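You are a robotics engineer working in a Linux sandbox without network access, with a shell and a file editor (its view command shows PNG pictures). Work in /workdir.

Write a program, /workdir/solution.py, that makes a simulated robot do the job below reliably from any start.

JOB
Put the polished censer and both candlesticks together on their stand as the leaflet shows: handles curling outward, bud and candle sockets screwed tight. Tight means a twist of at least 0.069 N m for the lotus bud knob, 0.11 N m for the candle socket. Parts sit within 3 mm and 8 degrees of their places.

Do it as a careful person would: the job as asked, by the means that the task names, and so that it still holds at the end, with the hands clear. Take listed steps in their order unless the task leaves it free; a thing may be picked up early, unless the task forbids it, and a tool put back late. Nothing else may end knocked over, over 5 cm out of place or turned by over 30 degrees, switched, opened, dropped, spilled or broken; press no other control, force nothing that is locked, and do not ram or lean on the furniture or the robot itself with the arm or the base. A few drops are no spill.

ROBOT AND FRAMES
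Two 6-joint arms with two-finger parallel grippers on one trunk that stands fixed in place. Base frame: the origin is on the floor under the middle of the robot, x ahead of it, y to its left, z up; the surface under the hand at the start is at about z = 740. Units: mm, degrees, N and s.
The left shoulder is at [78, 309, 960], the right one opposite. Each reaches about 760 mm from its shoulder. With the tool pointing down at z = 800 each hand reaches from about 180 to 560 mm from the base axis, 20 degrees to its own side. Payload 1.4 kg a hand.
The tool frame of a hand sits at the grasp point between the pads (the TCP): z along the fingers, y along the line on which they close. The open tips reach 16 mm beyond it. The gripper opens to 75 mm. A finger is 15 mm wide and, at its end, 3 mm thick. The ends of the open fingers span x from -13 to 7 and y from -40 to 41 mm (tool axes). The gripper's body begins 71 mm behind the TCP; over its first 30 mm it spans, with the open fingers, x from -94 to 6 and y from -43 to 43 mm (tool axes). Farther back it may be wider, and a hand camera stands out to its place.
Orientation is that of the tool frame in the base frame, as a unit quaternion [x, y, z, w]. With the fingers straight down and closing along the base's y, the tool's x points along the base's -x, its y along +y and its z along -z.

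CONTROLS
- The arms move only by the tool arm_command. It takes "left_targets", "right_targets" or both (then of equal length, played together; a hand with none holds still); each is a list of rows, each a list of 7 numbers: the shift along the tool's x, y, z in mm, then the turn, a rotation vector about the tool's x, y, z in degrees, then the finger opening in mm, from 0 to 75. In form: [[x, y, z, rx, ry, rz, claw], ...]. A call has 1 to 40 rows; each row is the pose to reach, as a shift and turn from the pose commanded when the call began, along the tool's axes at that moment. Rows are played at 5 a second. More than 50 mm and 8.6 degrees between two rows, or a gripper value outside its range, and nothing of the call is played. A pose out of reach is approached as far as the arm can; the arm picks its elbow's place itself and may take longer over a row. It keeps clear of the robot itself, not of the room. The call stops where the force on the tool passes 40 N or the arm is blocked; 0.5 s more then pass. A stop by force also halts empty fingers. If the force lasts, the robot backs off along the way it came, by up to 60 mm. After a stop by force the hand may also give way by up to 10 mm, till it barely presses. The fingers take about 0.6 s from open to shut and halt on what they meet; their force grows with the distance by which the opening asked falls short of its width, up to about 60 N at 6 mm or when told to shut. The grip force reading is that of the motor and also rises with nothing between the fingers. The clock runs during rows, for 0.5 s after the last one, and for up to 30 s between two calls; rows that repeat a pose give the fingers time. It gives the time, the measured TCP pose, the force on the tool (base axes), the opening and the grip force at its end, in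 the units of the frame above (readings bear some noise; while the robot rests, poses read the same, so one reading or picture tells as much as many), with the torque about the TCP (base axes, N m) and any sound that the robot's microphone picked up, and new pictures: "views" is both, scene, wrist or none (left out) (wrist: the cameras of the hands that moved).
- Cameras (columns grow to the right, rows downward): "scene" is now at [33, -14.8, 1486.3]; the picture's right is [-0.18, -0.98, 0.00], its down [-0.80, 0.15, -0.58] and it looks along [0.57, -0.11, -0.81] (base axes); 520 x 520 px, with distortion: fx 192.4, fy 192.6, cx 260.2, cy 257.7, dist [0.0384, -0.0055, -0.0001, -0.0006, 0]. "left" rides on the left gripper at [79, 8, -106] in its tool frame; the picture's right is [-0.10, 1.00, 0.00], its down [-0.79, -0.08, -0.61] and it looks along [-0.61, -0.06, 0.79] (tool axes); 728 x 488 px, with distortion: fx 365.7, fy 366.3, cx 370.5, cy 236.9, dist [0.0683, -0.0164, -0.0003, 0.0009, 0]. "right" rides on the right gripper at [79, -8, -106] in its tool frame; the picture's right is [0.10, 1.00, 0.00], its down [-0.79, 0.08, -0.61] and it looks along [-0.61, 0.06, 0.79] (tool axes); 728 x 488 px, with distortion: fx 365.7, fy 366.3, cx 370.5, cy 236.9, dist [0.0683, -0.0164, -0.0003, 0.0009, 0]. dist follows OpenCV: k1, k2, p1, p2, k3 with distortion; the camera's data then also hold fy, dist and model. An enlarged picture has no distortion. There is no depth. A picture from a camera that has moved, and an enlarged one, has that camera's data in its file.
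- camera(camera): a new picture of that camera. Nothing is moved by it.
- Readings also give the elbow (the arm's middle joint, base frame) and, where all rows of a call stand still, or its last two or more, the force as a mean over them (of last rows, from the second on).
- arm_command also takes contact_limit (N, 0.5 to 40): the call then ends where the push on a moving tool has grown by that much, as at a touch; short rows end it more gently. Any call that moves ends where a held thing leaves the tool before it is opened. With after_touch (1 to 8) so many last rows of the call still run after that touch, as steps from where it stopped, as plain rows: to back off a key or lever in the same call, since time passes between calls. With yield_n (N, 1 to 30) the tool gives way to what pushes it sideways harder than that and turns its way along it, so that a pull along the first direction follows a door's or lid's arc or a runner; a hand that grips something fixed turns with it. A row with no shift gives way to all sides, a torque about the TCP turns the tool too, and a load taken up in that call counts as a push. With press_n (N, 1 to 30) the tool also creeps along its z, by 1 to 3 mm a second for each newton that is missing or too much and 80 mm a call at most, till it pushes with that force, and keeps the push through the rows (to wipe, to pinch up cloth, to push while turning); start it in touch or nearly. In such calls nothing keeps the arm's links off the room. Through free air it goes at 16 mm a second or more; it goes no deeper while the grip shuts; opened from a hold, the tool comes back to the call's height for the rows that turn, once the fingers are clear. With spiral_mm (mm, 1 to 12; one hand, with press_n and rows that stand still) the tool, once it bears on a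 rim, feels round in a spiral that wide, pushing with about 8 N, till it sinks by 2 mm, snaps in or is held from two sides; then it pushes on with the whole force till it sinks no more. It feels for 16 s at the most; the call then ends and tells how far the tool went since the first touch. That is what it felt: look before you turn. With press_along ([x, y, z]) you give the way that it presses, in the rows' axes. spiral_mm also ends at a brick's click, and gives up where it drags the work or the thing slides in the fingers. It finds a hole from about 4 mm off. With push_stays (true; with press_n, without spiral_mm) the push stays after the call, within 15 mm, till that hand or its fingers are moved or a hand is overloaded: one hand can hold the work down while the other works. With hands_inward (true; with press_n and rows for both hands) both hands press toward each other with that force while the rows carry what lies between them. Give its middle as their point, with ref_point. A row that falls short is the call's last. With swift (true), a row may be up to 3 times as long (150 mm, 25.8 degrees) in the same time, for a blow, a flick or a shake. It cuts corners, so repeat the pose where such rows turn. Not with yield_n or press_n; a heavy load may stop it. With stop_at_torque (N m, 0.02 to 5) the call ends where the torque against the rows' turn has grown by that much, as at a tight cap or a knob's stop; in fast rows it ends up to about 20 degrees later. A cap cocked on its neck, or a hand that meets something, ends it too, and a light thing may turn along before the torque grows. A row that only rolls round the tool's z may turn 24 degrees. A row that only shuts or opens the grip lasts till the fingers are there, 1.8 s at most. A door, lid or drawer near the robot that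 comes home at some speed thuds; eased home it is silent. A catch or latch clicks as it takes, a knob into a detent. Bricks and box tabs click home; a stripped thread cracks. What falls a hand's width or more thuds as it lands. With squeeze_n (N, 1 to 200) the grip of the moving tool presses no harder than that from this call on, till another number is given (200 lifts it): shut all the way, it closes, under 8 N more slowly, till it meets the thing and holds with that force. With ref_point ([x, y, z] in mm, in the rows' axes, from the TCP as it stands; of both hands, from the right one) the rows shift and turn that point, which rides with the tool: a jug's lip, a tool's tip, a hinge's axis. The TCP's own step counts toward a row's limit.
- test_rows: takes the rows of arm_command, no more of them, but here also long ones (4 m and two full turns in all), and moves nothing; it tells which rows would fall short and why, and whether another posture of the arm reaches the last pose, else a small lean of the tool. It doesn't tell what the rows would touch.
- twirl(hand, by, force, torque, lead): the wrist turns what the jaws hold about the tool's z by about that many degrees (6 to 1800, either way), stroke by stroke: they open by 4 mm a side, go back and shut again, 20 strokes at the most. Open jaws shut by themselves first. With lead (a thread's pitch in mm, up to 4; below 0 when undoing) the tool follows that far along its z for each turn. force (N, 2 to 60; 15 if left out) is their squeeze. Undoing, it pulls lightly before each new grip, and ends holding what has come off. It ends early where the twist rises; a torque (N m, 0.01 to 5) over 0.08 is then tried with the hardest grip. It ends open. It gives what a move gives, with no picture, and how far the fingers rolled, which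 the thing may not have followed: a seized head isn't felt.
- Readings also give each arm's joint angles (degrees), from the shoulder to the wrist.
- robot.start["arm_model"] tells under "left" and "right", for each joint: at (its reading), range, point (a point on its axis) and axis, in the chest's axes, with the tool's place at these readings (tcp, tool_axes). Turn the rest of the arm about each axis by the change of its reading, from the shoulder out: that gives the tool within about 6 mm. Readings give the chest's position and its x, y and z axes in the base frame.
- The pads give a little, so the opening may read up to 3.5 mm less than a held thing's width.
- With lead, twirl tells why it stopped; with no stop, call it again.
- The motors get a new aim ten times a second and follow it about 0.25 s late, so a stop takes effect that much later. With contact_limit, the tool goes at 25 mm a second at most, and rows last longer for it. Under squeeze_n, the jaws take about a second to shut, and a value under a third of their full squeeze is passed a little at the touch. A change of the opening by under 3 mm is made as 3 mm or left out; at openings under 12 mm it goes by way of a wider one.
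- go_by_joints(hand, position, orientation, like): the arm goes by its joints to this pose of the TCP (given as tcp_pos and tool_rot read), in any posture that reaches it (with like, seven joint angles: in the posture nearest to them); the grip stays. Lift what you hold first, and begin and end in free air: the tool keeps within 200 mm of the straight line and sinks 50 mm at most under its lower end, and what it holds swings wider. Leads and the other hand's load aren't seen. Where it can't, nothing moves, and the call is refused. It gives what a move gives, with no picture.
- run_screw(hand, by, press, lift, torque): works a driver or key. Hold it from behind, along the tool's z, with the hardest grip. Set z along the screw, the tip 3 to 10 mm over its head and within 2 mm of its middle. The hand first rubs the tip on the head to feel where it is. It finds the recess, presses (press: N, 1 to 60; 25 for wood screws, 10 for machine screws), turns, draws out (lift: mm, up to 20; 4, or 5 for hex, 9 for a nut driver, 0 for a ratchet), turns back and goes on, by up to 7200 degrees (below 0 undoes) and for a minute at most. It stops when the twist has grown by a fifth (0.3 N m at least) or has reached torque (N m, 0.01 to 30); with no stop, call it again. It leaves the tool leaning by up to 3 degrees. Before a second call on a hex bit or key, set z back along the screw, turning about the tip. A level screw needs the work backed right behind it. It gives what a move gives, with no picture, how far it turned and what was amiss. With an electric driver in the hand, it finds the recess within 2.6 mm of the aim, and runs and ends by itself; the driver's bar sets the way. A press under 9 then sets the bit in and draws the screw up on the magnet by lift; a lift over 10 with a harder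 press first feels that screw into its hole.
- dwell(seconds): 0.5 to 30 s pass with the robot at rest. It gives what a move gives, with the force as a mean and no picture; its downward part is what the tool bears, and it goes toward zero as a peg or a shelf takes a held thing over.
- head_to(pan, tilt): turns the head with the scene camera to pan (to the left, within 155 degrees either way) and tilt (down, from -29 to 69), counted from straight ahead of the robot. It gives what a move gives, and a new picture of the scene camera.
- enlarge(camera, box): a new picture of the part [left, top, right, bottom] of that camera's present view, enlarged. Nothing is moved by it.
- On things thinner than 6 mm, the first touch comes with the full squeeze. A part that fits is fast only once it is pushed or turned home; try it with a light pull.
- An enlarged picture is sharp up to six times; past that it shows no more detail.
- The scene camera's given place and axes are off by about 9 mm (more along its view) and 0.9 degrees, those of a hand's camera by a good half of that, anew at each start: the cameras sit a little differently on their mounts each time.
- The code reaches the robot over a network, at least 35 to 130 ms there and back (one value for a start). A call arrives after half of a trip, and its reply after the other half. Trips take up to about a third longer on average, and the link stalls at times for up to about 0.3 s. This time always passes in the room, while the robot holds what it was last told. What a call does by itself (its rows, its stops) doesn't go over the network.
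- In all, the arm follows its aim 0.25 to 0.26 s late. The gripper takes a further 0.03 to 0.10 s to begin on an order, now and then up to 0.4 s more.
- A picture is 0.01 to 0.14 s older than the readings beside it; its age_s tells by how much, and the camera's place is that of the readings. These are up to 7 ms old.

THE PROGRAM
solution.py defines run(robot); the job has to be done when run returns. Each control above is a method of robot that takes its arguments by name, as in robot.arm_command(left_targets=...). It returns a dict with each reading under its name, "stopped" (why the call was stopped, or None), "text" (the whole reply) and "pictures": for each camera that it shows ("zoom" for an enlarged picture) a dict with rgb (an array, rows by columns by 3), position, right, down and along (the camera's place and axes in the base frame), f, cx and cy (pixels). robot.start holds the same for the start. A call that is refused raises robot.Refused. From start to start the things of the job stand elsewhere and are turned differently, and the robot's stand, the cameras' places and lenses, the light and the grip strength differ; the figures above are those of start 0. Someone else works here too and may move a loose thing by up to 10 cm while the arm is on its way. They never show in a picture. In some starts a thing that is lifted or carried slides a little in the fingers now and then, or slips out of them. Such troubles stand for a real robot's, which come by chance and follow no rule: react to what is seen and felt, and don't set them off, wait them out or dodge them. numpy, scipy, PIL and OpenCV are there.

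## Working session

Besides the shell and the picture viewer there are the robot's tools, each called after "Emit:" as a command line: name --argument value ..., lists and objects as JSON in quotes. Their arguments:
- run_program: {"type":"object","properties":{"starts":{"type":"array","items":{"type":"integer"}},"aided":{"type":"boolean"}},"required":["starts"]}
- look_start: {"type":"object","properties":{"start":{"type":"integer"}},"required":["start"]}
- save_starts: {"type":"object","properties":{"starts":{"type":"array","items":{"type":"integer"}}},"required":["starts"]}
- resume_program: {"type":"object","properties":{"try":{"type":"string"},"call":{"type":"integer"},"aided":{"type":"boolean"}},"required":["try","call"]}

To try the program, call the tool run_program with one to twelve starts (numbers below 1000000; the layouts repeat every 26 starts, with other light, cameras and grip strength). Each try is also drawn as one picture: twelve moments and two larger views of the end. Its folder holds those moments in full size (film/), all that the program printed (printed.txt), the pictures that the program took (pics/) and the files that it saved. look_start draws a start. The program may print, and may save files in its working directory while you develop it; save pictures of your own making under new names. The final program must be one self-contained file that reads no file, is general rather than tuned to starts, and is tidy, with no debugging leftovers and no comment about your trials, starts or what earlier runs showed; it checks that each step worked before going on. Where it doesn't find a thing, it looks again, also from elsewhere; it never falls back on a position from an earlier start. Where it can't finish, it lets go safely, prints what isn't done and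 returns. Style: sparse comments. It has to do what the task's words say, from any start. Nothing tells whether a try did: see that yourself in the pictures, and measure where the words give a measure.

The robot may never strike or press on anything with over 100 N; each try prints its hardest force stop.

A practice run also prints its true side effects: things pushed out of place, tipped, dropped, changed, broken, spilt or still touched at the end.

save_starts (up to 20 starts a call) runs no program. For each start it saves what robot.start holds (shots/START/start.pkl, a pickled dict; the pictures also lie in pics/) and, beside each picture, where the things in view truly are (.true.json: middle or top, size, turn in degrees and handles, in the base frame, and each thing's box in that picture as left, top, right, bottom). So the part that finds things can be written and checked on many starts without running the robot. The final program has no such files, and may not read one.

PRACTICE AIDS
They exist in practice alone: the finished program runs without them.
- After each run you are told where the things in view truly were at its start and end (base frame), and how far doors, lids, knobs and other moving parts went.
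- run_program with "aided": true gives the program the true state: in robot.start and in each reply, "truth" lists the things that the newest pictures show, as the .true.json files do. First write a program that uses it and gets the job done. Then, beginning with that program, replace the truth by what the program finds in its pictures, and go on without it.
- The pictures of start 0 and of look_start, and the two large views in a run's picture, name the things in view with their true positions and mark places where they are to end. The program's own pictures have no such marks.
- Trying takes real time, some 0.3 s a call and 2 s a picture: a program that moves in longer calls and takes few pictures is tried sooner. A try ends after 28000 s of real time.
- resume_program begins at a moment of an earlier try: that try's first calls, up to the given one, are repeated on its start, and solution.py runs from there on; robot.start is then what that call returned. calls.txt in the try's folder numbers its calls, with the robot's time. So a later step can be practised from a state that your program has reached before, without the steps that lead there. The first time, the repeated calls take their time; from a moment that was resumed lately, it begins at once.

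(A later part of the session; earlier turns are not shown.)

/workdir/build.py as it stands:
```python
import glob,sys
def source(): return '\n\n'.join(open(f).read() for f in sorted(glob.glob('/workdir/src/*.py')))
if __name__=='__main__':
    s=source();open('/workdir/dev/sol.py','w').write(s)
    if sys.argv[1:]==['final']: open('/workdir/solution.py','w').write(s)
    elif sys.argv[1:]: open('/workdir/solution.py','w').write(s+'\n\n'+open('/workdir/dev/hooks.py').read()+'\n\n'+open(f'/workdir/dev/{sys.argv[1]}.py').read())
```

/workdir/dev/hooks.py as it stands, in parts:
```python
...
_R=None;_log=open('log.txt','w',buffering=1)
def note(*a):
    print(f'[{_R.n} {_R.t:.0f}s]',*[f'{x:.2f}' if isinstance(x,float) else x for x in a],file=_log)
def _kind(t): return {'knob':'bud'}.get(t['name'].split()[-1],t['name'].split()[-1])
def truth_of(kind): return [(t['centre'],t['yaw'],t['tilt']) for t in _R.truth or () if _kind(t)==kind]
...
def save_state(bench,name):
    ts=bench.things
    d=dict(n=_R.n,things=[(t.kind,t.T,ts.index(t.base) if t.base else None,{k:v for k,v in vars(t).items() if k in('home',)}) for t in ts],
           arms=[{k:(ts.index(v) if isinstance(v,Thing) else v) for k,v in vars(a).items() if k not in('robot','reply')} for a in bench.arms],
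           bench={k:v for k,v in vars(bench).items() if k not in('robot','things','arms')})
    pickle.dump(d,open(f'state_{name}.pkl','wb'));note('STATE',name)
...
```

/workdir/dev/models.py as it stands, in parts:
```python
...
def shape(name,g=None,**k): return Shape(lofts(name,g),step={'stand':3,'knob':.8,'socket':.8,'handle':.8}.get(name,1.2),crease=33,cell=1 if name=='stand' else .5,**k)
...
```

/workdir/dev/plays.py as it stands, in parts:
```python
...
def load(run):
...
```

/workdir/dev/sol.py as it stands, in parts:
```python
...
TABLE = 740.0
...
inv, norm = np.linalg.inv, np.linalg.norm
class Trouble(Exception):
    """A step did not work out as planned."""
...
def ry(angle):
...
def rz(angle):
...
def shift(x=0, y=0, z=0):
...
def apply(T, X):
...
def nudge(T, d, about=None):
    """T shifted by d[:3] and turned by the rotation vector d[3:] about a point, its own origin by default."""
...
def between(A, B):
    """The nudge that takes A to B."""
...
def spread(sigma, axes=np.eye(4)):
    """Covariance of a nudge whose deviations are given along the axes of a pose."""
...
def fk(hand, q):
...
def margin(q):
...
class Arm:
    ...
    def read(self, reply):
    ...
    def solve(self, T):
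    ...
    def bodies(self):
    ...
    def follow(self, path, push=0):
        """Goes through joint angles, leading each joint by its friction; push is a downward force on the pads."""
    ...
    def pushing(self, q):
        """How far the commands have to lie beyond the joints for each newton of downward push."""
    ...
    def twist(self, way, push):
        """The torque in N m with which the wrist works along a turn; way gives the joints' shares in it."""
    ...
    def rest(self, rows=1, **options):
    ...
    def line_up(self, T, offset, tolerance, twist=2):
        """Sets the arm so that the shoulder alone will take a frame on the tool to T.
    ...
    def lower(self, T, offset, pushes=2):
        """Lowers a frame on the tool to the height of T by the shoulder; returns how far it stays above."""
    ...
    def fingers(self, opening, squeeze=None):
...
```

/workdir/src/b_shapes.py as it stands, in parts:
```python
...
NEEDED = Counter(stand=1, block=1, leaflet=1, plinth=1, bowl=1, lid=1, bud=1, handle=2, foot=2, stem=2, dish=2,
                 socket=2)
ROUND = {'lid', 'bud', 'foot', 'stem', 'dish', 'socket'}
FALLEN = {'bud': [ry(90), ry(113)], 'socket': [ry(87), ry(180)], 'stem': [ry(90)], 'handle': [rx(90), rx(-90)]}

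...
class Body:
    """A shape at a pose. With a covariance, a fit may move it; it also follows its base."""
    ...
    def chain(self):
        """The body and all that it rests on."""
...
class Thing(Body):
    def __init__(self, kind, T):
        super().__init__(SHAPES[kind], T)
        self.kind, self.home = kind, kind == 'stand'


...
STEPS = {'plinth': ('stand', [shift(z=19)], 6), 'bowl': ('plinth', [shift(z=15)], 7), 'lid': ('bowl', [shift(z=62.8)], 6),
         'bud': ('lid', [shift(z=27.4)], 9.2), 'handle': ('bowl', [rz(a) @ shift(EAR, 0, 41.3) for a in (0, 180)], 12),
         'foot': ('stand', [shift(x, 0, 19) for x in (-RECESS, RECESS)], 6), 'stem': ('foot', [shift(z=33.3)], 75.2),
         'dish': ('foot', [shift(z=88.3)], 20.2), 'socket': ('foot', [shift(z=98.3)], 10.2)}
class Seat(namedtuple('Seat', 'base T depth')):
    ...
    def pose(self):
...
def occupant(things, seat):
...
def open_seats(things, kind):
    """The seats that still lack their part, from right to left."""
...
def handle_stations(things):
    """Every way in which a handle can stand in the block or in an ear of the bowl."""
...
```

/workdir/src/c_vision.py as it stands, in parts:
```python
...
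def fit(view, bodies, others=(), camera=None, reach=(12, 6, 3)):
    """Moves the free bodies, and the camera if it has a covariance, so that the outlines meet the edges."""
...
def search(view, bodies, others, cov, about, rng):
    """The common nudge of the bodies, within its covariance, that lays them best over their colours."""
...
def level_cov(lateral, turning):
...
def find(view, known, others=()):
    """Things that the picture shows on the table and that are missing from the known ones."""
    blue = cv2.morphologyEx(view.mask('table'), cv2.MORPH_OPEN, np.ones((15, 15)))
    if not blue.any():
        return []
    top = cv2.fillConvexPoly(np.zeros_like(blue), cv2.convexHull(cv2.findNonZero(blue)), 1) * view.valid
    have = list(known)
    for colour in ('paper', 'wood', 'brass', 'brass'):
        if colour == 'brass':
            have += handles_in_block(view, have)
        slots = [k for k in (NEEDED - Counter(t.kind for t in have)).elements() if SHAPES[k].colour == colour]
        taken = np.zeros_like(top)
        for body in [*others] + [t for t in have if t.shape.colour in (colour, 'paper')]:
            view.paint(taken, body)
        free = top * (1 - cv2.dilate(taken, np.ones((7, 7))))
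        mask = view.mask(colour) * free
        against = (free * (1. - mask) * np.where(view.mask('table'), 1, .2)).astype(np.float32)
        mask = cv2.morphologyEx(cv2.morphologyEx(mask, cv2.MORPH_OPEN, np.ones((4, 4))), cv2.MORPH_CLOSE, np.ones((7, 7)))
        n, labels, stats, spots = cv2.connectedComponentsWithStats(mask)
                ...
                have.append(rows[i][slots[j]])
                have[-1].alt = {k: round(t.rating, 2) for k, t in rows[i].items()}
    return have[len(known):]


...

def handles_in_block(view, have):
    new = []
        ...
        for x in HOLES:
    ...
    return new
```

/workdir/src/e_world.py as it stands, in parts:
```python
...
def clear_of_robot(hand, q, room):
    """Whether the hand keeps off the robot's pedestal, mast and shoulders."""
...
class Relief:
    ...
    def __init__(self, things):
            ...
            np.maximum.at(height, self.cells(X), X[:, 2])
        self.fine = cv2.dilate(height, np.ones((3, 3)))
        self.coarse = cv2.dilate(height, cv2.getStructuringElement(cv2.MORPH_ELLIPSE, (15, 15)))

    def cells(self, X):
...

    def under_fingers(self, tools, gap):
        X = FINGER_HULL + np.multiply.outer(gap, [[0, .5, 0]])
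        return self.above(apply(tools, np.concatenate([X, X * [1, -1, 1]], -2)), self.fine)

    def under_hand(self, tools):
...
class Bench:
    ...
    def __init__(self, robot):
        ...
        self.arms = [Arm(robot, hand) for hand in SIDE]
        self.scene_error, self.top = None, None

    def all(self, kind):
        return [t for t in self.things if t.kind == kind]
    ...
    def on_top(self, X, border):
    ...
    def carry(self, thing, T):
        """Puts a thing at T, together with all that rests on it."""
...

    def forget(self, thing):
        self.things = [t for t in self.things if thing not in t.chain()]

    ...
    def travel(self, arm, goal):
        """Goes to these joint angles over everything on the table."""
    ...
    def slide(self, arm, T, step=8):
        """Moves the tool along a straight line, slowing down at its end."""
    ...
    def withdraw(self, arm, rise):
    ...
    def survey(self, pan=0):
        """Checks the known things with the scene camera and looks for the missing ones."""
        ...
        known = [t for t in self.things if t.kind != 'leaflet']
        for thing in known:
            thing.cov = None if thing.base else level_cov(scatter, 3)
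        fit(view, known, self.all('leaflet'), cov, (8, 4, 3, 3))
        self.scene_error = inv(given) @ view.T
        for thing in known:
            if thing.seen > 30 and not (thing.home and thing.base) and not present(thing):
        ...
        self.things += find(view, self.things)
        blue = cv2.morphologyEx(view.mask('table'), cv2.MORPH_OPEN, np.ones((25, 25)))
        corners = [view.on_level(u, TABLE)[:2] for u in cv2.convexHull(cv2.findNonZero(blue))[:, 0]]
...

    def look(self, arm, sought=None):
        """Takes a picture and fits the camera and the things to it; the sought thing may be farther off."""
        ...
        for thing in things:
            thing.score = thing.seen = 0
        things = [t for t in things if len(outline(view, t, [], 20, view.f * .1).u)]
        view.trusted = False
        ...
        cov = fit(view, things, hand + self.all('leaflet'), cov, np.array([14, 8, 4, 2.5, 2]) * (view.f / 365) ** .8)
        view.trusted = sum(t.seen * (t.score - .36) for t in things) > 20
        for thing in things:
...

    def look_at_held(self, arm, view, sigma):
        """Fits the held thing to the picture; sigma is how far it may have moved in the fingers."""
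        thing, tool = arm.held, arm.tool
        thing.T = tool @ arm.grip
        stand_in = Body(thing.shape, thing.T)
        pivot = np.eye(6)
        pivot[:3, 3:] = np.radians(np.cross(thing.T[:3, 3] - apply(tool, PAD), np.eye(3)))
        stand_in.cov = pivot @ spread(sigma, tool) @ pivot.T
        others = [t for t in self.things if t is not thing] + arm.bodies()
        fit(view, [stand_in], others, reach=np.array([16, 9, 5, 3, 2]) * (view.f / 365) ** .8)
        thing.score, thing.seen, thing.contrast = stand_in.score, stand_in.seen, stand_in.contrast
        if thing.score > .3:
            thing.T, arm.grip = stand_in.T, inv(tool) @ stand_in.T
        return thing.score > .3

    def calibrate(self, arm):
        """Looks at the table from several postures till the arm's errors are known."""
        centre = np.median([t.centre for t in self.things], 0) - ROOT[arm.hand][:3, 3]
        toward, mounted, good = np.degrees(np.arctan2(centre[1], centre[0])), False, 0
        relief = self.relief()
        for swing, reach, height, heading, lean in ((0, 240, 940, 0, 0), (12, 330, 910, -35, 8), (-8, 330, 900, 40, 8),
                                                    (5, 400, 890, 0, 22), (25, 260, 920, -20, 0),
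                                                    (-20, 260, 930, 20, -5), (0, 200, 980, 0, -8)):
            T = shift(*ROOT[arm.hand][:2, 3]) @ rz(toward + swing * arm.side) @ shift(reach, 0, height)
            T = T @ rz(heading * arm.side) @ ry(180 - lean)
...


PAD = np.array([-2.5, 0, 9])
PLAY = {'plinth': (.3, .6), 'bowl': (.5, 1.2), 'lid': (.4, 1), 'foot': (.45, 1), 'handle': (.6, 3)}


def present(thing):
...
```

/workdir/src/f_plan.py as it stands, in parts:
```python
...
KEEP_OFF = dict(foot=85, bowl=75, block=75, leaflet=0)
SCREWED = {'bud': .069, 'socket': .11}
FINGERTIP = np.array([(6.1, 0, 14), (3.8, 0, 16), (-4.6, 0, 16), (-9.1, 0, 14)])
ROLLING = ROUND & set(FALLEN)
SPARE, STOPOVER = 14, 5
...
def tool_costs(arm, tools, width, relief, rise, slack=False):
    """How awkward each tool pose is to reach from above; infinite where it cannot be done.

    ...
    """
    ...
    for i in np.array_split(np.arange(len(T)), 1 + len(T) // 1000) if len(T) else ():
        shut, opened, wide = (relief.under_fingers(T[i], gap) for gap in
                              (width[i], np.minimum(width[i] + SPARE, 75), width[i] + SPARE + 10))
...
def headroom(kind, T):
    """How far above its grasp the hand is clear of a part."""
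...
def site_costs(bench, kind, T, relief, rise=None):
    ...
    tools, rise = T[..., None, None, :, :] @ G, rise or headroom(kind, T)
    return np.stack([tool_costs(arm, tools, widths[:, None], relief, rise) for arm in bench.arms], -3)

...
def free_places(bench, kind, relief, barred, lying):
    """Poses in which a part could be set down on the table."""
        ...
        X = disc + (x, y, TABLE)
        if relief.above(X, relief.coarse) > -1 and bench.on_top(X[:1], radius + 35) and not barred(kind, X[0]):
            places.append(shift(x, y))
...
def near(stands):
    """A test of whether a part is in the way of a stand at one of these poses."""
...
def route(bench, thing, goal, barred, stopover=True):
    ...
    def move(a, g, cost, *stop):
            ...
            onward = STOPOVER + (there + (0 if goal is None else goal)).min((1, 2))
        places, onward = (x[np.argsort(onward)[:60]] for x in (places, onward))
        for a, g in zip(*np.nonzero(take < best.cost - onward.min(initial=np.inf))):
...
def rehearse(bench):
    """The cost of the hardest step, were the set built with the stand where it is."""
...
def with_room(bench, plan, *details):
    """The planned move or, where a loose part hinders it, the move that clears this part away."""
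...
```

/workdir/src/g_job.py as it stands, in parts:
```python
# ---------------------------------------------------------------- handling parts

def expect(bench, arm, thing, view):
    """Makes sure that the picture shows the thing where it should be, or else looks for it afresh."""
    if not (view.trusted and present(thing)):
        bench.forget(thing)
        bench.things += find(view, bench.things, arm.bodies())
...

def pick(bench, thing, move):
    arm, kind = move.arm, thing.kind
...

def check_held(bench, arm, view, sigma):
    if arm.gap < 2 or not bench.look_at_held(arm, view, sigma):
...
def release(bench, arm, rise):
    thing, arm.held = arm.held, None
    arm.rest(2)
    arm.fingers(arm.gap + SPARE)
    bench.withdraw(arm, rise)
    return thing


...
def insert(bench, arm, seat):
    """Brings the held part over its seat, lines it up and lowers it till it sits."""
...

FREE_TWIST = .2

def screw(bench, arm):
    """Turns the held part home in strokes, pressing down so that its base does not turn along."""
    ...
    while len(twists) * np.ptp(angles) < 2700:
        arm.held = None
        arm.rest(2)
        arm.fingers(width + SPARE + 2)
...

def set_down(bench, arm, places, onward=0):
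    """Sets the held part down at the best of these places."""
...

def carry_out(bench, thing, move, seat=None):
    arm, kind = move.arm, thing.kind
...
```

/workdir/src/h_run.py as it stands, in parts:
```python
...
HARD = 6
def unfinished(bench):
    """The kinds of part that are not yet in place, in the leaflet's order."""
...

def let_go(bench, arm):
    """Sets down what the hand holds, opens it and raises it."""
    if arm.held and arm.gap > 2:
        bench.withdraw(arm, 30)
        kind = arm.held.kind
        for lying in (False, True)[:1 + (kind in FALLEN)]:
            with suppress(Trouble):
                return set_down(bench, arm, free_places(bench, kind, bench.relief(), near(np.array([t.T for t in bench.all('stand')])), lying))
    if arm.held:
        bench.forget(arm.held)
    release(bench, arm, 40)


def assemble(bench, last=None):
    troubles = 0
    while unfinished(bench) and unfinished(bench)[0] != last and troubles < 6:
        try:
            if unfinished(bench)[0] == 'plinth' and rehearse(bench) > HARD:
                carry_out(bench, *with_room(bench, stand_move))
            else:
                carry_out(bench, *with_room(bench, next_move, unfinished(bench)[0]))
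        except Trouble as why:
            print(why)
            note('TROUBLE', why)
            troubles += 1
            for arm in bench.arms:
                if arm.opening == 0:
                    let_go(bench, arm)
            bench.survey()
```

View /tmp/m.png

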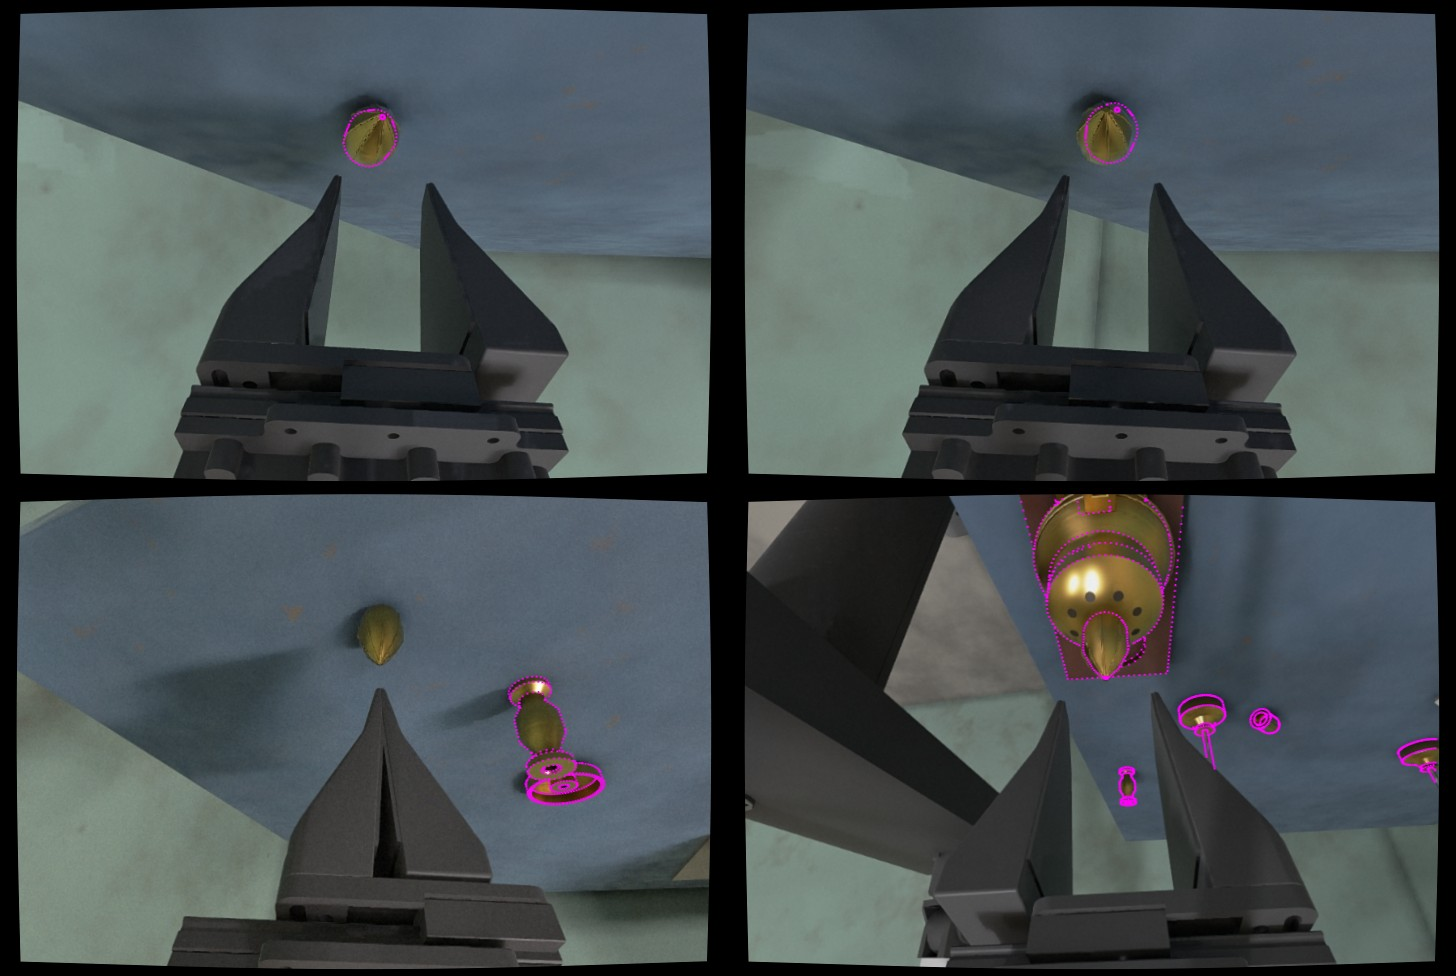

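```bash
cd /workdir && python - <<'E'
def sub(p,old,new):
    s=open(p).read();assert s.count(old)==1,(p,old,s.count(old));open(p,'w').write(s.replace(old,new))
def cut(p,a,b,new):
    s=open(p).read();i=s.index(a);j=s.index(b,i) if b else len(s);open(p,'w').write(s[:i]+new+s[j:])
W='src/e_world.py'
sub(W,'''        self.fine = cv2.dilate(height, np.ones((3, 3)))
''','''        self.fine = cv2.dilate(height, np.ones((3, 3)))
        self.bare = cv2.erode(self.fine, np.ones((3, 3)))
''')
sub(W,'''    def under_fingers(self, tools, gap):''','''    def under_fingers(self, tools, gap, slack=False):''')
sub(W,'''[1, -1, 1]], -2)), self.fine)''','''[1, -1, 1]], -2)), self.bare if slack else self.fine)''')
sub('src/f_plan.py','relief.under_fingers(T[i], gap)','relief.under_fingers(T[i], gap, slack)')
sub(W,'thing.score = thing.seen = 0\n','thing.score = thing.seen = thing.contrast = 0\n')
sub(W,'sum(t.seen * (t.score - .36) for t in things) > 20','sum(t.seen * (t.score + .25 * t.contrast - .47) for t in things) > 20')
sub(W,'''        self.scene_error, self.top = None, None
''','''        self.scene_error, self.top = None, None
        self.setbacks, self.lost_at = 0, np.array([450, 0, TABLE])
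''')
sub(W,'''    def forget(self, thing):
''','''    def missing(self, *kinds):
        return [kind for kind in kinds if len(self.all(kind)) < NEEDED[kind]]

    def forget(self, thing):
        self.lost_at = thing.centre
''')
cut(W,'''        for thing in known:
            if thing.seen > 30''','''        blue = cv2''','''        for thing in known:
            if thing.seen > 30 and not (thing.home and thing.base) and not present(thing):
                self.follow_up(view, thing)
        self.things += find(view, self.things)
''')
sub(W,'''    def look(self, arm, sought=None):''','''    def follow_up(self, view, thing):
        """Forgets a thing that has gone, unless it is found nearby with its load."""
        group = [t for t in self.things if thing in t.chain()]
        others = [t for t in self.things if t not in group]
        if len(group) > 1:
            d = search(view, group, others, level_cov(45, 12), thing.centre, self.rng)
            self.carry(thing, nudge(thing.T, d, thing.centre))
            thing.cov = level_cov(5, 3)
            fit(view, group, others, reach=(10, 5, 3))
        if not present(thing):
            self.forget(thing)

    def look(self, arm, sought=None):''')
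cut(W,'    def look_at_held','    def calibrate','''    def look_at_held(self, arm, view, sigma):
        """Fits the held thing to the picture; sigma is how far it may have moved in the fingers."""
        thing, tool = arm.held, arm.tool
        others = [t for t in self.things if t is not thing] + arm.bodies()
        pivot = np.eye(6)
        pivot[:3, 3:] = np.radians(np.cross(apply(tool, arm.grip[:3, 3]) - apply(tool, PAD), np.eye(3)))

        def fitted(x, z, pitch, sigma):
            body = Body(thing.shape, tool @ shift(*PAD + (x, 0, z)) @ ry(pitch) @ shift(*-PAD) @ arm.grip)
            body.cov = pivot @ spread(sigma, tool) @ pivot.T
            fit(view, [body], others, reach=np.array([16, 9, 5, 3, 2]) * (view.f / 365) ** .8)
            return body

        best = fitted(0, 0, 0, sigma)
        slid = max((fitted(*start, (2.5, .4, 2.5, 1, 6, 1)) for start in SLIDES[:1 if best.score > .55 else None]),
                   key=lambda body: body.score)
        best = slid if slid.score > best.score + .06 else best
        thing.score, thing.seen, thing.contrast = best.score, best.seen, best.contrast
        if thing.score > .3:
            arm.grip = inv(tool) @ best.T
        thing.T = tool @ arm.grip
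        return thing.score > .3

''')
sub(W,'''

PAD = np.array''','''
    def hunt(self, kind):
        """Looks over the table with the hands' cameras till no thing of this kind is missing."""
        spots = sorted(product((300, 470, 640), range(-400, 401, 200)), key=lambda spot: norm(spot - self.lost_at[:2]))
        for i, (x, y) in enumerate([self.lost_at[:2]] * 4 + spots):
            arm = self.arms[i % 2 if i < 4 else int(y < 0)]
            toward, relief = np.degrees(np.arctan2(y - 300 * arm.side, x - 60)), self.relief()
            for lean, far in product((-25, -10, 5, 20)[::1 if i < 2 else -1], (290, 350)):
                camera = rz(toward + self.rng.uniform(-40, 40)) @ ry(180 - lean) @ arm.mount
                T = shift(x, y, TABLE) @ shift(*-camera[:3, 3]) @ camera @ shift(0, .25 * far, -far) @ inv(arm.mount)
                if (margin(arm.solve(T)) > 4 and clear_of_robot(arm.hand, arm.solve(T), 15)
                        and min(relief.under_fingers(T, 75), relief.under_hand(T)) > 40):
                    arm.opening = 75
                    self.travel(arm, arm.solve(T))
                    self.things += find(self.look(arm), self.things, arm.bodies())
                    break
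            if not self.missing(kind):
                return
        raise Trouble(f'a {kind} cannot be found')


PAD = np.array''')
sub(W,'''PLAY = {''','''SLIDES = list(product((0, -5, 5), (0, 6), (0, -12, 12)))
PLAY = {''')

V='src/c_vision.py'
sub(V,'''            have += handles_in_block(view, have)
''','''            have += seated(view, have, others, .62)
''')
sub(V,'''                have[-1].alt = {k: round(t.rating, 2) for k, t in rows[i].items()}
    return have[len(known):]''','''    return have[len(known):] + seated(view, have, others, .42)''')
cut(V,'def handles_in_block',None,'''def seated(view, known, others, least):
    """Missing parts that the picture shows on their seats, or in the block."""
    have = list(known)
    for kind in STEPS:
        for _ in range(NEEDED[kind] - sum(t.kind == kind for t in have)):
            options = []
            for seat in handle_stations(have) if kind == 'handle' else open_seats(have, kind):
                for height in ((0, 4) if kind in SCREWED else (0,)) if not occupant(have, seat) else ():
                    thing = Thing(kind, seat.pose @ shift(z=height))
                    thing.cov = level_cov(1, 2)
                    fit(view, [thing], [*have, *others], reach=(4, 3))
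                    thing.rating, thing.base = (thing.score + .5 * thing.contrast) * (thing.seen > 60), seat.base
                    thing.home = kind not in SCREWED and any(np.allclose(seat.T, T) for T in STEPS[kind][1])
                    options.append(thing)
            best = max(options, key=lambda t: t.rating, default=None)
            if best and best.rating > (least if kind in SCREWED else max(least, .55)):
                have.append(best)
    return have[len(known):]
''')
sub('src/f_plan.py',"SCREWED = {'bud': .069, 'socket': .11}\n","")
sub('src/b_shapes.py',"FALLEN = {","SCREWED = {'bud', 'socket'}\nFALLEN = {")
sub('src/b_shapes.py',"self.kind, self.home = kind, kind == 'stand'","self.kind, self.home, self.turned = kind, kind == 'stand', 0")

P='src/f_plan.py'
sub(P,'''    return np.stack([tool_costs(arm, tools, widths[:, None], relief, rise) for arm in bench.arms], -3)''',
'''    costs = np.stack([tool_costs(arm, tools, widths[:, None], relief, rise) for arm in bench.arms], -3)
    return costs + .4 * bench.setbacks * bench.rng.random(costs.shape[-3:])''')
sub(P,"bench.on_top(X[:1], radius + 35)","bench.on_top(X[:1], radius + 45)")
sub(P,'''        places, onward = (x[np.argsort''','''        onward += norm(places[:, :2, 3] - thing.T[:2, 3], axis=1) / 250
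        places, onward = (x[np.argsort''')

J='src/g_job.py'
cut(J,'def pick','def check_held','''def grip(bench, thing, move):
    arm, kind = move.arm, thing.kind
    rise = headroom(kind, thing.T)

    def grasp(sought=None):
        expect(bench, arm, thing, bench.look(arm, sought))
        return thing.T @ move.tool

    arm.opening = min(move.width + SPARE, 75)
    bench.travel(arm, arm.solve(shift(z=rise) @ thing.T @ move.tool))
    bench.slide(arm, shift(z=7) @ grasp(thing))
    T = grasp()
    arm.line_up(T @ shift(*PAD), shift(*PAD), 1, 2)
    arm.lower(T, np.eye(4))
    T = grasp()
    arm.fingers(0, 200)
    note('picked', kind, between(T, arm.tool), arm.gap, move.width)
    if not -5 < arm.gap - move.width < 4.5:
        bench.forget(thing)
        raise Trouble(f'the {kind} is not between the fingers')
    pad = apply(inv(T) @ arm.tool, PAD) - PAD
    arm.grip = shift(-pad[0], 0, -pad[2]) @ inv(move.tool)


def lift(bench, arm, thing):
    arm.held, thing.base = thing, None
    bench.withdraw(arm, 30)
    check_held(bench, arm, bench.look(arm), (1.5, .4, 1.5, 1, 4, 1))


''')
sub(J,"    if not (view.trusted and present(thing)):","    if not (view.trusted and (present(thing) or thing.base and thing.kind in SCREWED)):")
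sub(J,'''    thing, arm.held = arm.held, None
    arm.rest(2)''','''    arm.held = None
    arm.rest(2)''')
sub(J,'''    bench.withdraw(arm, rise)
    return thing
''','''    bench.withdraw(arm, rise)
''')
cut(J,'FREE_TWIST = ','def set_down','''def screw(bench, arm, thing):
    """Turns the gripped part home in strokes, pressing down so that its base takes up the twist."""
    arm.held, width = None, arm.gap
    angles = np.arange(-78, 79, 7.8)
    tools = thing.T @ shift(z=1) @ rz(angles) @ inv(arm.grip)
    blocked = np.isinf(tool_costs(arm, tools, width, bench.relief([thing]), 6, True))
    first, last = angles[blocked & (angles < -1)].max(initial=-99), angles[blocked & (angles > 1)].min(initial=99)
    angles, tools = (x[(angles > first) & (angles < last)] for x in (angles, tools))
    if np.ptp(angles) < 30:
        raise Trouble(f'there is no room to turn the {thing.kind}')
    back = arm.solve(tools)
    push = min(20, 68 / norm(between(fk(arm.hand, arm.q), fk(arm.hand, arm.q + arm.pushing(arm.q)))[:3]))
    arm.follow(arm.solve(shift(z=3) @ tools[angles < 1][::-1]), 3)
    twists = []
    while len(twists) * np.ptp(angles) < 3000:
        arm.fingers(width + SPARE + 2)
        arm.follow(np.r_[back, back[-1:]])
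        arm.fingers(0)
        if abs(arm.gap - width) > 3:
            bench.forget(thing)
            raise Trouble(f'the {thing.kind} has come off its thread')
        stroke = np.r_[back[[-1, -1]], back[::-1], back[:1]]
        arm.follow(stroke, np.minimum(np.arange(1, len(stroke) + 1) / 3, 1) * push)
        twists.append(arm.twist((back[0] - back[1]) / 7.8, push))
        thing.turned += np.ptp(angles)
        note('twist', len(twists), round(thing.turned), push, twists[-1], arm.reply[arm.hand + '_torque'][2], arm.reply[arm.hand + '_force'][2], between(tools[0], arm.tool)[:3].round(1))
        arm.follow(np.array([arm.q] * 4), np.array([2, 1, 0, 0]) * push / 3)
        gained = np.array(twists[-2:]) - min(np.median(twists), FREE_TWIST)
        if thing.turned > 1000 and len(gained) == 2 and gained.min() > .07 and gained.mean() > .11:
            return
    raise Trouble(f'the {thing.kind} does not come tight')


''')
sub(J,"# ---------------------------------------------------------------- handling parts\n","# ---------------------------------------------------------------- handling parts\n\n# The most that the wrist's own friction takes from a stroke, in N m.\nFREE_TWIST = .3\n\n")
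cut(J,'def carry_out',None,'''def put_away(bench, arm):
    """Puts the held part where it stands safely."""
    kind, relief = arm.held.kind, bench.relief()
    if kind == 'handle':
        seats = [s for s in handle_stations(bench.things) if occupant(bench.things, s) is None]
        costs = [tool_costs(arm, s.pose[None] @ inv(arm.grip), arm.gap, relief, 37, True)[0] for s in seats]
        if min(costs, default=np.inf) < np.inf:
            with suppress(Trouble):
                insert(bench, arm, seats[np.argmin(costs)])
                return release(bench, arm, 50)
    barred = near(np.array([t.T for t in bench.all('stand') if t is not arm.held]).reshape(-1, 4, 4))
    for lying in [False] * (kind != 'handle') + [True] * (kind in FALLEN):
        with suppress(Trouble):
            places = free_places(bench, kind, relief, barred, lying)
            return set_down(bench, arm, places, norm(places[:, :2, 3] - arm.tool[:2, 3], axis=1) / 100)


def carry_out(bench, thing, move, seat):
    arm, kind = move.arm, thing.kind
    note('bring', kind, arm.hand, move.cost, thing.centre, move.places is not None)
    on_thread = kind in SCREWED and thing.base
    grip(bench, thing, move)
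    if not on_thread:
        lift(bench, arm, thing)
        if move.places is not None and kind != 'handle':
            return set_down(bench, arm, move.places, move.onward)
        insert(bench, arm, move.places or seat)
    if kind in SCREWED:
        screw(bench, arm, thing)
    thing.home = move.places is None
    release(bench, arm, headroom(kind, thing.T))
    expect(bench, arm, thing, v := bench.look(arm))
    note('DONE', kind, thing.score, thing.contrast, height_of(bench, v, thing, arm), truth_of(kind))
''')
H='src/h_run.py'
cut(H,'def let_go',None,'''def let_go(bench, arm):
    """Leaves the hand open, empty and raised."""
    thing = arm.held
    if thing:
        arm.rest(4)
        if arm.gap > 2:
            with suppress(Trouble):
                bench.withdraw(arm, 30)
                put_away(bench, arm)
        if arm.held:
            thing.T = arm.tool @ arm.grip
            bench.forget(thing)
    if arm.opening == 0:
        release(bench, arm, 40)


def advance(bench, kind):
    """Makes the next move toward having the parts of this kind in place."""
    for absent in bench.missing('stand', 'block', *STEPS):
        if absent in ('stand', kind) or not bench.setbacks and kind == 'plinth':
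            bench.hunt(absent)
    if kind == 'plinth' and rehearse(bench) > HARD:
        carry_out(bench, *with_room(bench, stand_move))
    else:
        carry_out(bench, *with_room(bench, next_move, kind))


def assemble(bench, last=None):
    moves, record = 0, 0
    while unfinished(bench) and unfinished(bench)[0] != last and bench.setbacks < 8 and moves < 25:
        moves += 1
        try:
            advance(bench, unfinished(bench)[0])
        except Trouble as why:
            print(why)
            note('TROUBLE', why, truth_of(unfinished(bench)[0]))
            bench.setbacks += 1
            with suppress(Trouble):
                for arm in bench.arms:
                    let_go(bench, arm)
                bench.survey()
        if sum(t.home for t in bench.things) > record:
            moves, record, bench.setbacks = 0, sum(t.home for t in bench.things), 0
''')
K='dev/hooks.py'
sub(K,"[{_R.n} {_R.t:.0f}s]","[{_R.n} {_R.t:.0f}s c{time.process_time():.0f}]")
sub(K,"if k in('home',)","if k in('home','turned')")
open(K,'a').write('''
def height_of(bench,view,thing,arm):
    b=Body(thing.shape,thing.T,spread([.5,.5,3,1,1,1]));fit(view,[b],[t for t in bench.things if t is not thing]+arm.bodies(),reach=(10,6,3,2))
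    return f'dz {(b.T-thing.T)[2,3]:.2f} sc {b.score:.2f}'
''')
E
python build.py x1; cd dev; cat t_find.py
```

```text
import time;t=time.time()
from sol import *
from dbg import *
print('import',time.time()-t)
M=pickle.load(open('mosaics.pkl','rb'));ims=[]
for s,(m,truth) in M.items():
    t=time.time();v=View(m);T=find(v,[]);t=time.time()-t
    print(s,f'{t:.1f}s missing',dict(NEEDED-Counter(b.kind for b in T)),' '.join(f'{b.kind[:4]}{b.rating:.2f}'+''.join(f'({k[:3]}{r:.2f})' for k,r in getattr(b,'alt',{}).items() if k!=b.kind and r>b.rating-.25) for b in T))
    for b in T: b.cov=level_cov(15,5);b.base=None
    fit(v,[b for b in T if b.kind!='leaflet'],camera=spread([6,6,9,.9,.9,.9]),reach=(8,4,3,3))
    A,B=[],[];msg=''
    for tr in truth:
        c=[b for b in T if b.kind==kind_of(tr)]
        if not c: continue
        b=min(c,key=lambda b:norm(b.centre-tr['centre']));A.append(b.centre[:2]);B.append(tr['centre'][:2])
        if b.kind not in ROUND or tr['tilt']>45: msg+=f" {b.kind[:4]} {wrap(yaw(b.T)-tr['yaw'],360 if b.kind in('handle','bud','socket') else 180):.0f}"
    A,B=np.array(A),np.array(B);a=(A-A.mean(0))@[1,1j];b=(B-B.mean(0))@[1,1j];k=(a.conj()@b)/(a.conj()@a)
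    print('   off',(A-B).mean(0),'rot %.2f scale %.4f'%(np.degrees(np.angle(k)),abs(k)),'res',abs(a*k/abs(k)-b).round(1),msg)
    ims.append(overlay(globals(),v,T))
tile(ims[3:7:3],cols=1)
```

```bash
cd /workdir/dev && sed -i 's/^tile.*//' t_find.py && OPENBLAS_NUM_THREADS=1 python t_find.py | grep missing | cut -c1-220; cd ..; python build.py x1
```

```text
0 3.3s missing {} leaf1.20 stan1.15 bloc1.09 hand1.08 hand1.07 dish1.23 bowl1.18 foot1.03 stem1.12 lid1.20 sock1.15 plin1.20 sock1.13 dish1.29 foot1.08 stem1.16 bud1.18
3 3.0s missing {} leaf1.24 stan1.29 bloc1.17 hand1.07 hand1.03 bowl1.22 dish1.26 foot1.09 foot1.04 sock1.17 dish1.30 sock1.24 bud1.26 stem1.18 lid1.27 plin1.28 stem1.18
5 3.0s missing {} leaf1.21 stan1.17 bloc1.16 hand1.05 hand1.05 stem1.19 bowl1.19 sock1.22 stem1.13 sock1.22 plin1.27 bud1.18 dish1.32 dish1.24 foot1.11 lid1.22 foot1.01
7 2.9s missing {} leaf0.83 bloc1.10 stan1.29 hand1.08 hand1.07 sock1.18 stem1.13 dish1.29 dish1.27 foot1.06 lid1.20 bud1.26 plin1.21 bowl1.20 stem1.14 sock1.17 foot1.05
9 2.9s missing {} leaf1.04 bloc1.10 stan1.23 hand1.10 hand1.08 stem1.07 plin1.17 dish1.19 bud1.26 foot1.02 stem1.14 lid1.14 dish1.30 bowl1.17 foot1.02 sock1.08 sock1.20
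10 3.1s missing {} leaf0.97 bloc1.04 stan1.30 hand1.04 hand1.03 lid1.22 dish1.27 foot1.02 foot1.11 stem1.13 bowl1.21 stem1.17 bud1.21 plin1.27 dish1.27 sock1.11 sock1.15
12 3.1s missing {} leaf1.34 stan1.22 bloc1.02 hand1.12 hand1.11 foot1.02 plin1.18 stem1.12 bowl1.16 bud1.24 sock1.07 foot1.01 dish1.24 dish1.27 sock1.08 lid1.19 stem1.14
14 3.0s missing {} leaf1.23 bloc1.18 stan1.32 hand1.08 hand1.06 sock1.24 dish1.31 foot1.06 dish1.31 stem1.19 foot1.11 bud1.22 sock1.17 bowl1.22 stem1.19 plin1.26 lid1.26
```

Emit:
run_program --starts '[9,14,11,3]' --aided true

```text
start 9: the program ran to its end; ended at 2399 s after 1407 calls; force stops 0; side effects: none; picture: runs/034_start9/film.png
truly, at the start (base frame, mm): altar stand middle [406.0, 67.0, 752.0], turned -80.0 degrees; censer plinth middle [584.0, 146.0, 751.0], turned 170.0 degrees; censer bowl middle [325.0, -369.0, 774.0], turned 82.0 degrees; censer lid middle [417.0, -223.0, 758.0], turned -113.0 degrees; censer handle middle [549.0, 364.0, 779.0], turned -1.0 degrees; candlestick foot middle [309.0, 387.0, 794.0], turned -98.0 degrees; candlestick stem middle [408.0, 423.0, 767.0], turned 60.0 degrees; wax dish middle [407.0, 345.0, 746.0], turned -121.0 degrees; censer handle middle [548.0, 308.0, 779.0], turned -1.0 degrees; candlestick foot middle [508.0, -301.0, 794.0], turned -130.0 degrees; candlestick stem middle [681.0, -209.0, 767.0], turned -177.0 degrees; wax dish middle [585.0, -142.0, 746.0], turned -176.0 degrees; lotus bud knob middle [570.0, 63.0, 750.0], turned 43.0 degrees; candle socket middle [288.0, 170.0, 751.0], turned 17.0 degrees; candle socket middle [273.0, -95.0, 751.0], turned -135.0 degrees; handle block middle [539.0, 337.0, 751.0], turned -91.0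 degrees
truly, at the end (base frame, mm): altar stand middle [406.0, 67.0, 752.0], turned -80.0 degrees; censer plinth middle [407.0, 68.0, 769.0], turned 99.0 degrees; censer bowl middle [407.0, 68.0, 807.0], turned 99.0 degrees; censer lid middle [407.0, 67.0, 854.0], turned 123.0 degrees; censer handle middle [398.0, 120.0, 843.0], turned 99.0 degrees; candlestick foot middle [387.0, 182.0, 812.0], turned 55.0 degrees; candlestick stem middle [427.0, -47.0, 819.0], turned -160.0 degrees; wax dish middle [426.0, -47.0, 853.0], turned 40.0 degrees; censer handle middle [415.0, 15.0, 843.0], turned -81.0 degrees; candlestick foot middle [426.0, -47.0, 812.0], turned 135.0 degrees; candlestick stem middle [387.0, 181.0, 819.0], turned 73.0 degrees; wax dish middle [388.0, 181.0, 853.0], turned 84.0 degrees; lotus bud knob middle [407.0, 67.0, 879.0], turned -138.0 degrees; candle socket middle [387.0, 182.0, 872.0], turned 147.0 degrees; candle socket middle [426.0, -47.0, 872.0], turned 34.0 degrees; handle block middle [535.0, 334.0, 751.0], turned -91.0 degrees
the lid is not where it was
the handle does not go in
the handle does not go in

start 14: the program ran to its end; ended at 1545 s after 1054 calls; force stops 0; side effects: none; picture: runs/034_start14/film.png
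truly, at the start (base frame, mm): altar stand middle [435.0, 0.0, 752.0], turned -90.0 degrees; censer plinth middle [315.0, 187.0, 751.0], turned -118.0 degrees; censer bowl middle [319.0, -317.0, 774.0], turned 103.0 degrees; censer lid middle [309.0, -20.0, 758.0], turned 90.0 degrees; censer handle middle [476.0, 372.0, 779.0], turned 3.0 degrees; candlestick foot middle [568.0, 75.0, 794.0], turned -42.0 degrees; candlestick stem middle [343.0, 403.0, 767.0], turned -77.0 degrees; wax dish middle [583.0, 345.0, 746.0], turned -66.0 degrees; censer handle middle [479.0, 316.0, 779.0], turned 3.0 degrees; candlestick foot middle [492.0, -247.0, 794.0], turned -56.0 degrees; candlestick stem middle [534.0, -65.0, 767.0], turned -85.0 degrees; wax dish middle [569.0, -147.0, 746.0], turned -91.0 degrees; lotus bud knob middle [426.0, -342.0, 750.0], turned -39.0 degrees; candle socket middle [393.0, 245.0, 751.0], turned 142.0 degrees; candle socket middle [688.0, -282.0, 751.0], turned -168.0 degrees; handle block middle [468.0, 344.0, 751.0], turned -87.0 degrees
truly, at the end (base frame, mm): altar stand middle [435.0, 0.0, 752.0], turned -90.0 degrees; censer plinth middle [435.0, 0.0, 769.0], turned -91.0 degrees; censer bowl middle [435.0, -1.0, 807.0], turned 89.0 degrees; censer lid middle [436.0, -1.0, 854.0], turned -135.0 degrees; censer handle middle [468.0, 353.0, 777.0], turned -88.0 degrees; candlestick foot middle [568.0, 75.0, 794.0], turned -42.0 degrees; candlestick stem middle [343.0, 403.0, 767.0], turned -77.0 degrees; wax dish middle [583.0, 345.0, 746.0], turned -66.0 degrees; censer handle middle [434.0, -54.0, 843.0], turned -91.0 degrees; candlestick foot middle [492.0, -247.0, 794.0], turned -56.0 degrees; candlestick stem middle [534.0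, -65.0, 767.0], turned -85.0 degrees; wax dish middle [569.0, -147.0, 746.0], turned -91.0 degrees; lotus bud knob middle [436.0, -1.0, 879.0], turned 158.0 degrees; candle socket middle [393.0, 245.0, 751.0], turned 142.0 degrees; candle socket middle [688.0, -282.0, 751.0], turned -168.0 degrees; handle block middle [468.0, 344.0, 751.0], turned -87.0 degrees
the bowl is not where it was
the bud is not where it was
the bud has left the fingers
the handle does not go in
no handle is within reach
no handle is within reach
no handle is within reach
no handle is within reach
a handle cannot be found
no handle is within reach
a handle cannot be found

start 11: the program ran to its end; ended at 1928 s after 1292 calls; force stops 0; side effects: none; picture: runs/034_start11/film.png
truly, at the start (base frame, mm): altar stand middle [424.0, -4.0, 752.0], turned -90.0 degrees; censer plinth middle [298.0, 46.0, 751.0], turned -74.0 degrees; censer bowl middle [661.0, -346.0, 774.0], turned 177.0 degrees; censer lid middle [296.0, -101.0, 758.0], turned 25.0 degrees; censer handle middle [521.0, 380.0, 779.0], turned -35.0 degrees; candlestick foot middle [308.0, 172.0, 794.0], turned 26.0 degrees; candlestick stem middle [561.0, 117.0, 767.0], turned -23.0 degrees; wax dish middle [499.0, 228.0, 746.0], turned 24.0 degrees; censer handle middle [490.0, 334.0, 779.0], turned -35.0 degrees; candlestick foot middle [587.0, -69.0, 794.0], turned 146.0 degrees; candlestick stem middle [396.0, -374.0, 767.0], turned 135.0 degrees; wax dish middle [515.0, -352.0, 746.0], turned 144.0 degrees; lotus bud knob middle [522.0, 0.0, 750.0], turned 161.0 degrees; candle socket middle [647.0, 295.0, 751.0], turned -127.0 degrees; candle socket middle [426.0, -218.0, 751.0],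 turned -37.0 degrees; handle block middle [497.0, 362.0, 751.0], turned -125.0 degrees
truly, at the end (base frame, mm): altar stand middle [398.0, 30.0, 752.0], turned -108.0 degrees; censer plinth middle [399.0, 30.0, 769.0], turned -108.0 degrees; censer bowl middle [399.0, 30.0, 807.0], turned -109.0 degrees; censer lid middle [400.0, 30.0, 854.0], turned 147.0 degrees; censer handle middle [501.0, 248.0, 755.0], turned 110.0 degrees; candlestick foot middle [308.0, 172.0, 794.0], turned 26.0 degrees; candlestick stem middle [561.0, 117.0, 767.0], turned -23.0 degrees; wax dish middle [499.0, 228.0, 746.0], turned 24.0 degrees; censer handle middle [549.0, 256.0, 743.0], turned -138.0 degrees; candlestick foot middle [587.0, -69.0, 794.0], turned 146.0 degrees; candlestick stem middle [396.0, -374.0, 767.0], turned 135.0 degrees; wax dish middle [515.0, -352.0, 746.0], turned 144.0 degrees; lotus bud knob middle [400.0, 30.0, 879.0], turned 161.0 degrees; candle socket middle [647.0, 295.0, 751.0], turned -127.0 degrees; candle socket middle [426.0, -218.0, 751.0], turned -37.0 degrees; handle block middle [470.0, 347.0, 751.0], turned -132.0 degrees
the lid has left the fingers
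the bowl has left the fingers
the bud does not go in
the handle cannot be put there as it is held
the handle cannot be put there as it is held
the handle cannot be put there as it is held
a handle cannot be found
the left arm did not get to its goal
a handle cannot be found
no handle is within reach
no handle is within reach
a handle cannot be found

start 3: the program ran to its end; ended at 2017 s after 1119 calls; force stops 0; side effects: none; picture: runs/034_start3/film.png
truly, at the start (base frame, mm): altar stand middle [561.0, -100.0, 752.0], turned 74.0 degrees; censer plinth middle [345.0, 109.0, 751.0], turned 115.0 degrees; censer bowl middle [659.0, -369.0, 774.0], turned 176.0 degrees; censer lid middle [368.0, -63.0, 758.0], turned -82.0 degrees; censer handle middle [491.0, 291.0, 779.0], turned 10.0 degrees; candlestick foot middle [566.0, 393.0, 794.0], turned 125.0 degrees; candlestick stem middle [369.0, 343.0, 767.0], turned -165.0 degrees; wax dish middle [666.0, 244.0, 746.0], turned 3.0 degrees; censer handle middle [501.0, 236.0, 779.0], turned 10.0 degrees; candlestick foot middle [614.0, -498.0, 794.0], turned -105.0 degrees; candlestick stem middle [335.0, -199.0, 767.0], turned -158.0 degrees; wax dish middle [440.0, -352.0, 746.0], turned -78.0 degrees; lotus bud knob middle [431.0, -134.0, 750.0], turned -27.0 degrees; candle socket middle [485.0, 155.0, 751.0], turned 1.0 degrees; candle socket middle [428.0, -272.0, 751.0], turned 171.0 degrees; handle block middle [487.0, 262.0, 751.0], turned -80.0 degrees
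truly, at the end (base frame, mm): altar stand middle [371.0, 165.0, 752.0], turned 97.0 degrees; censer plinth middle [371.0, 165.0, 769.0], turned 96.0 degrees; censer bowl middle [370.0, 166.0, 807.0], turned -83.0 degrees; censer lid middle [371.0, 166.0, 854.0], turned 65.0 degrees; censer handle middle [377.0, 113.0, 843.0], turned -83.0 degrees; candlestick foot middle [383.0, 50.0, 812.0], turned -59.0 degrees; candlestick stem middle [384.0, 51.0, 819.0], turned -24.0 degrees; wax dish middle [359.0, 279.0, 853.0], turned 170.0 degrees; censer handle middle [364.0, 219.0, 843.0], turned 97.0 degrees; candlestick foot middle [359.0, 279.0, 812.0], turned 165.0 degrees; candlestick stem middle [358.0, 279.0, 819.0], turned 96.0 degrees; wax dish middle [384.0, 51.0, 853.0], turned 171.0 degrees; lotus bud knob middle [371.0, 166.0, 879.0], turned -22.0 degrees; candle socket middle [359.0, 279.0, 872.0], turned -155.0 degrees; candle socket middle [383.0, 50.0, 872.0], turned 37.0 degrees; handle block middle [485.0, 262.0, 751.0], turned -79.0 degrees
the bud cannot be set down as it is held
the handle does not go in
```

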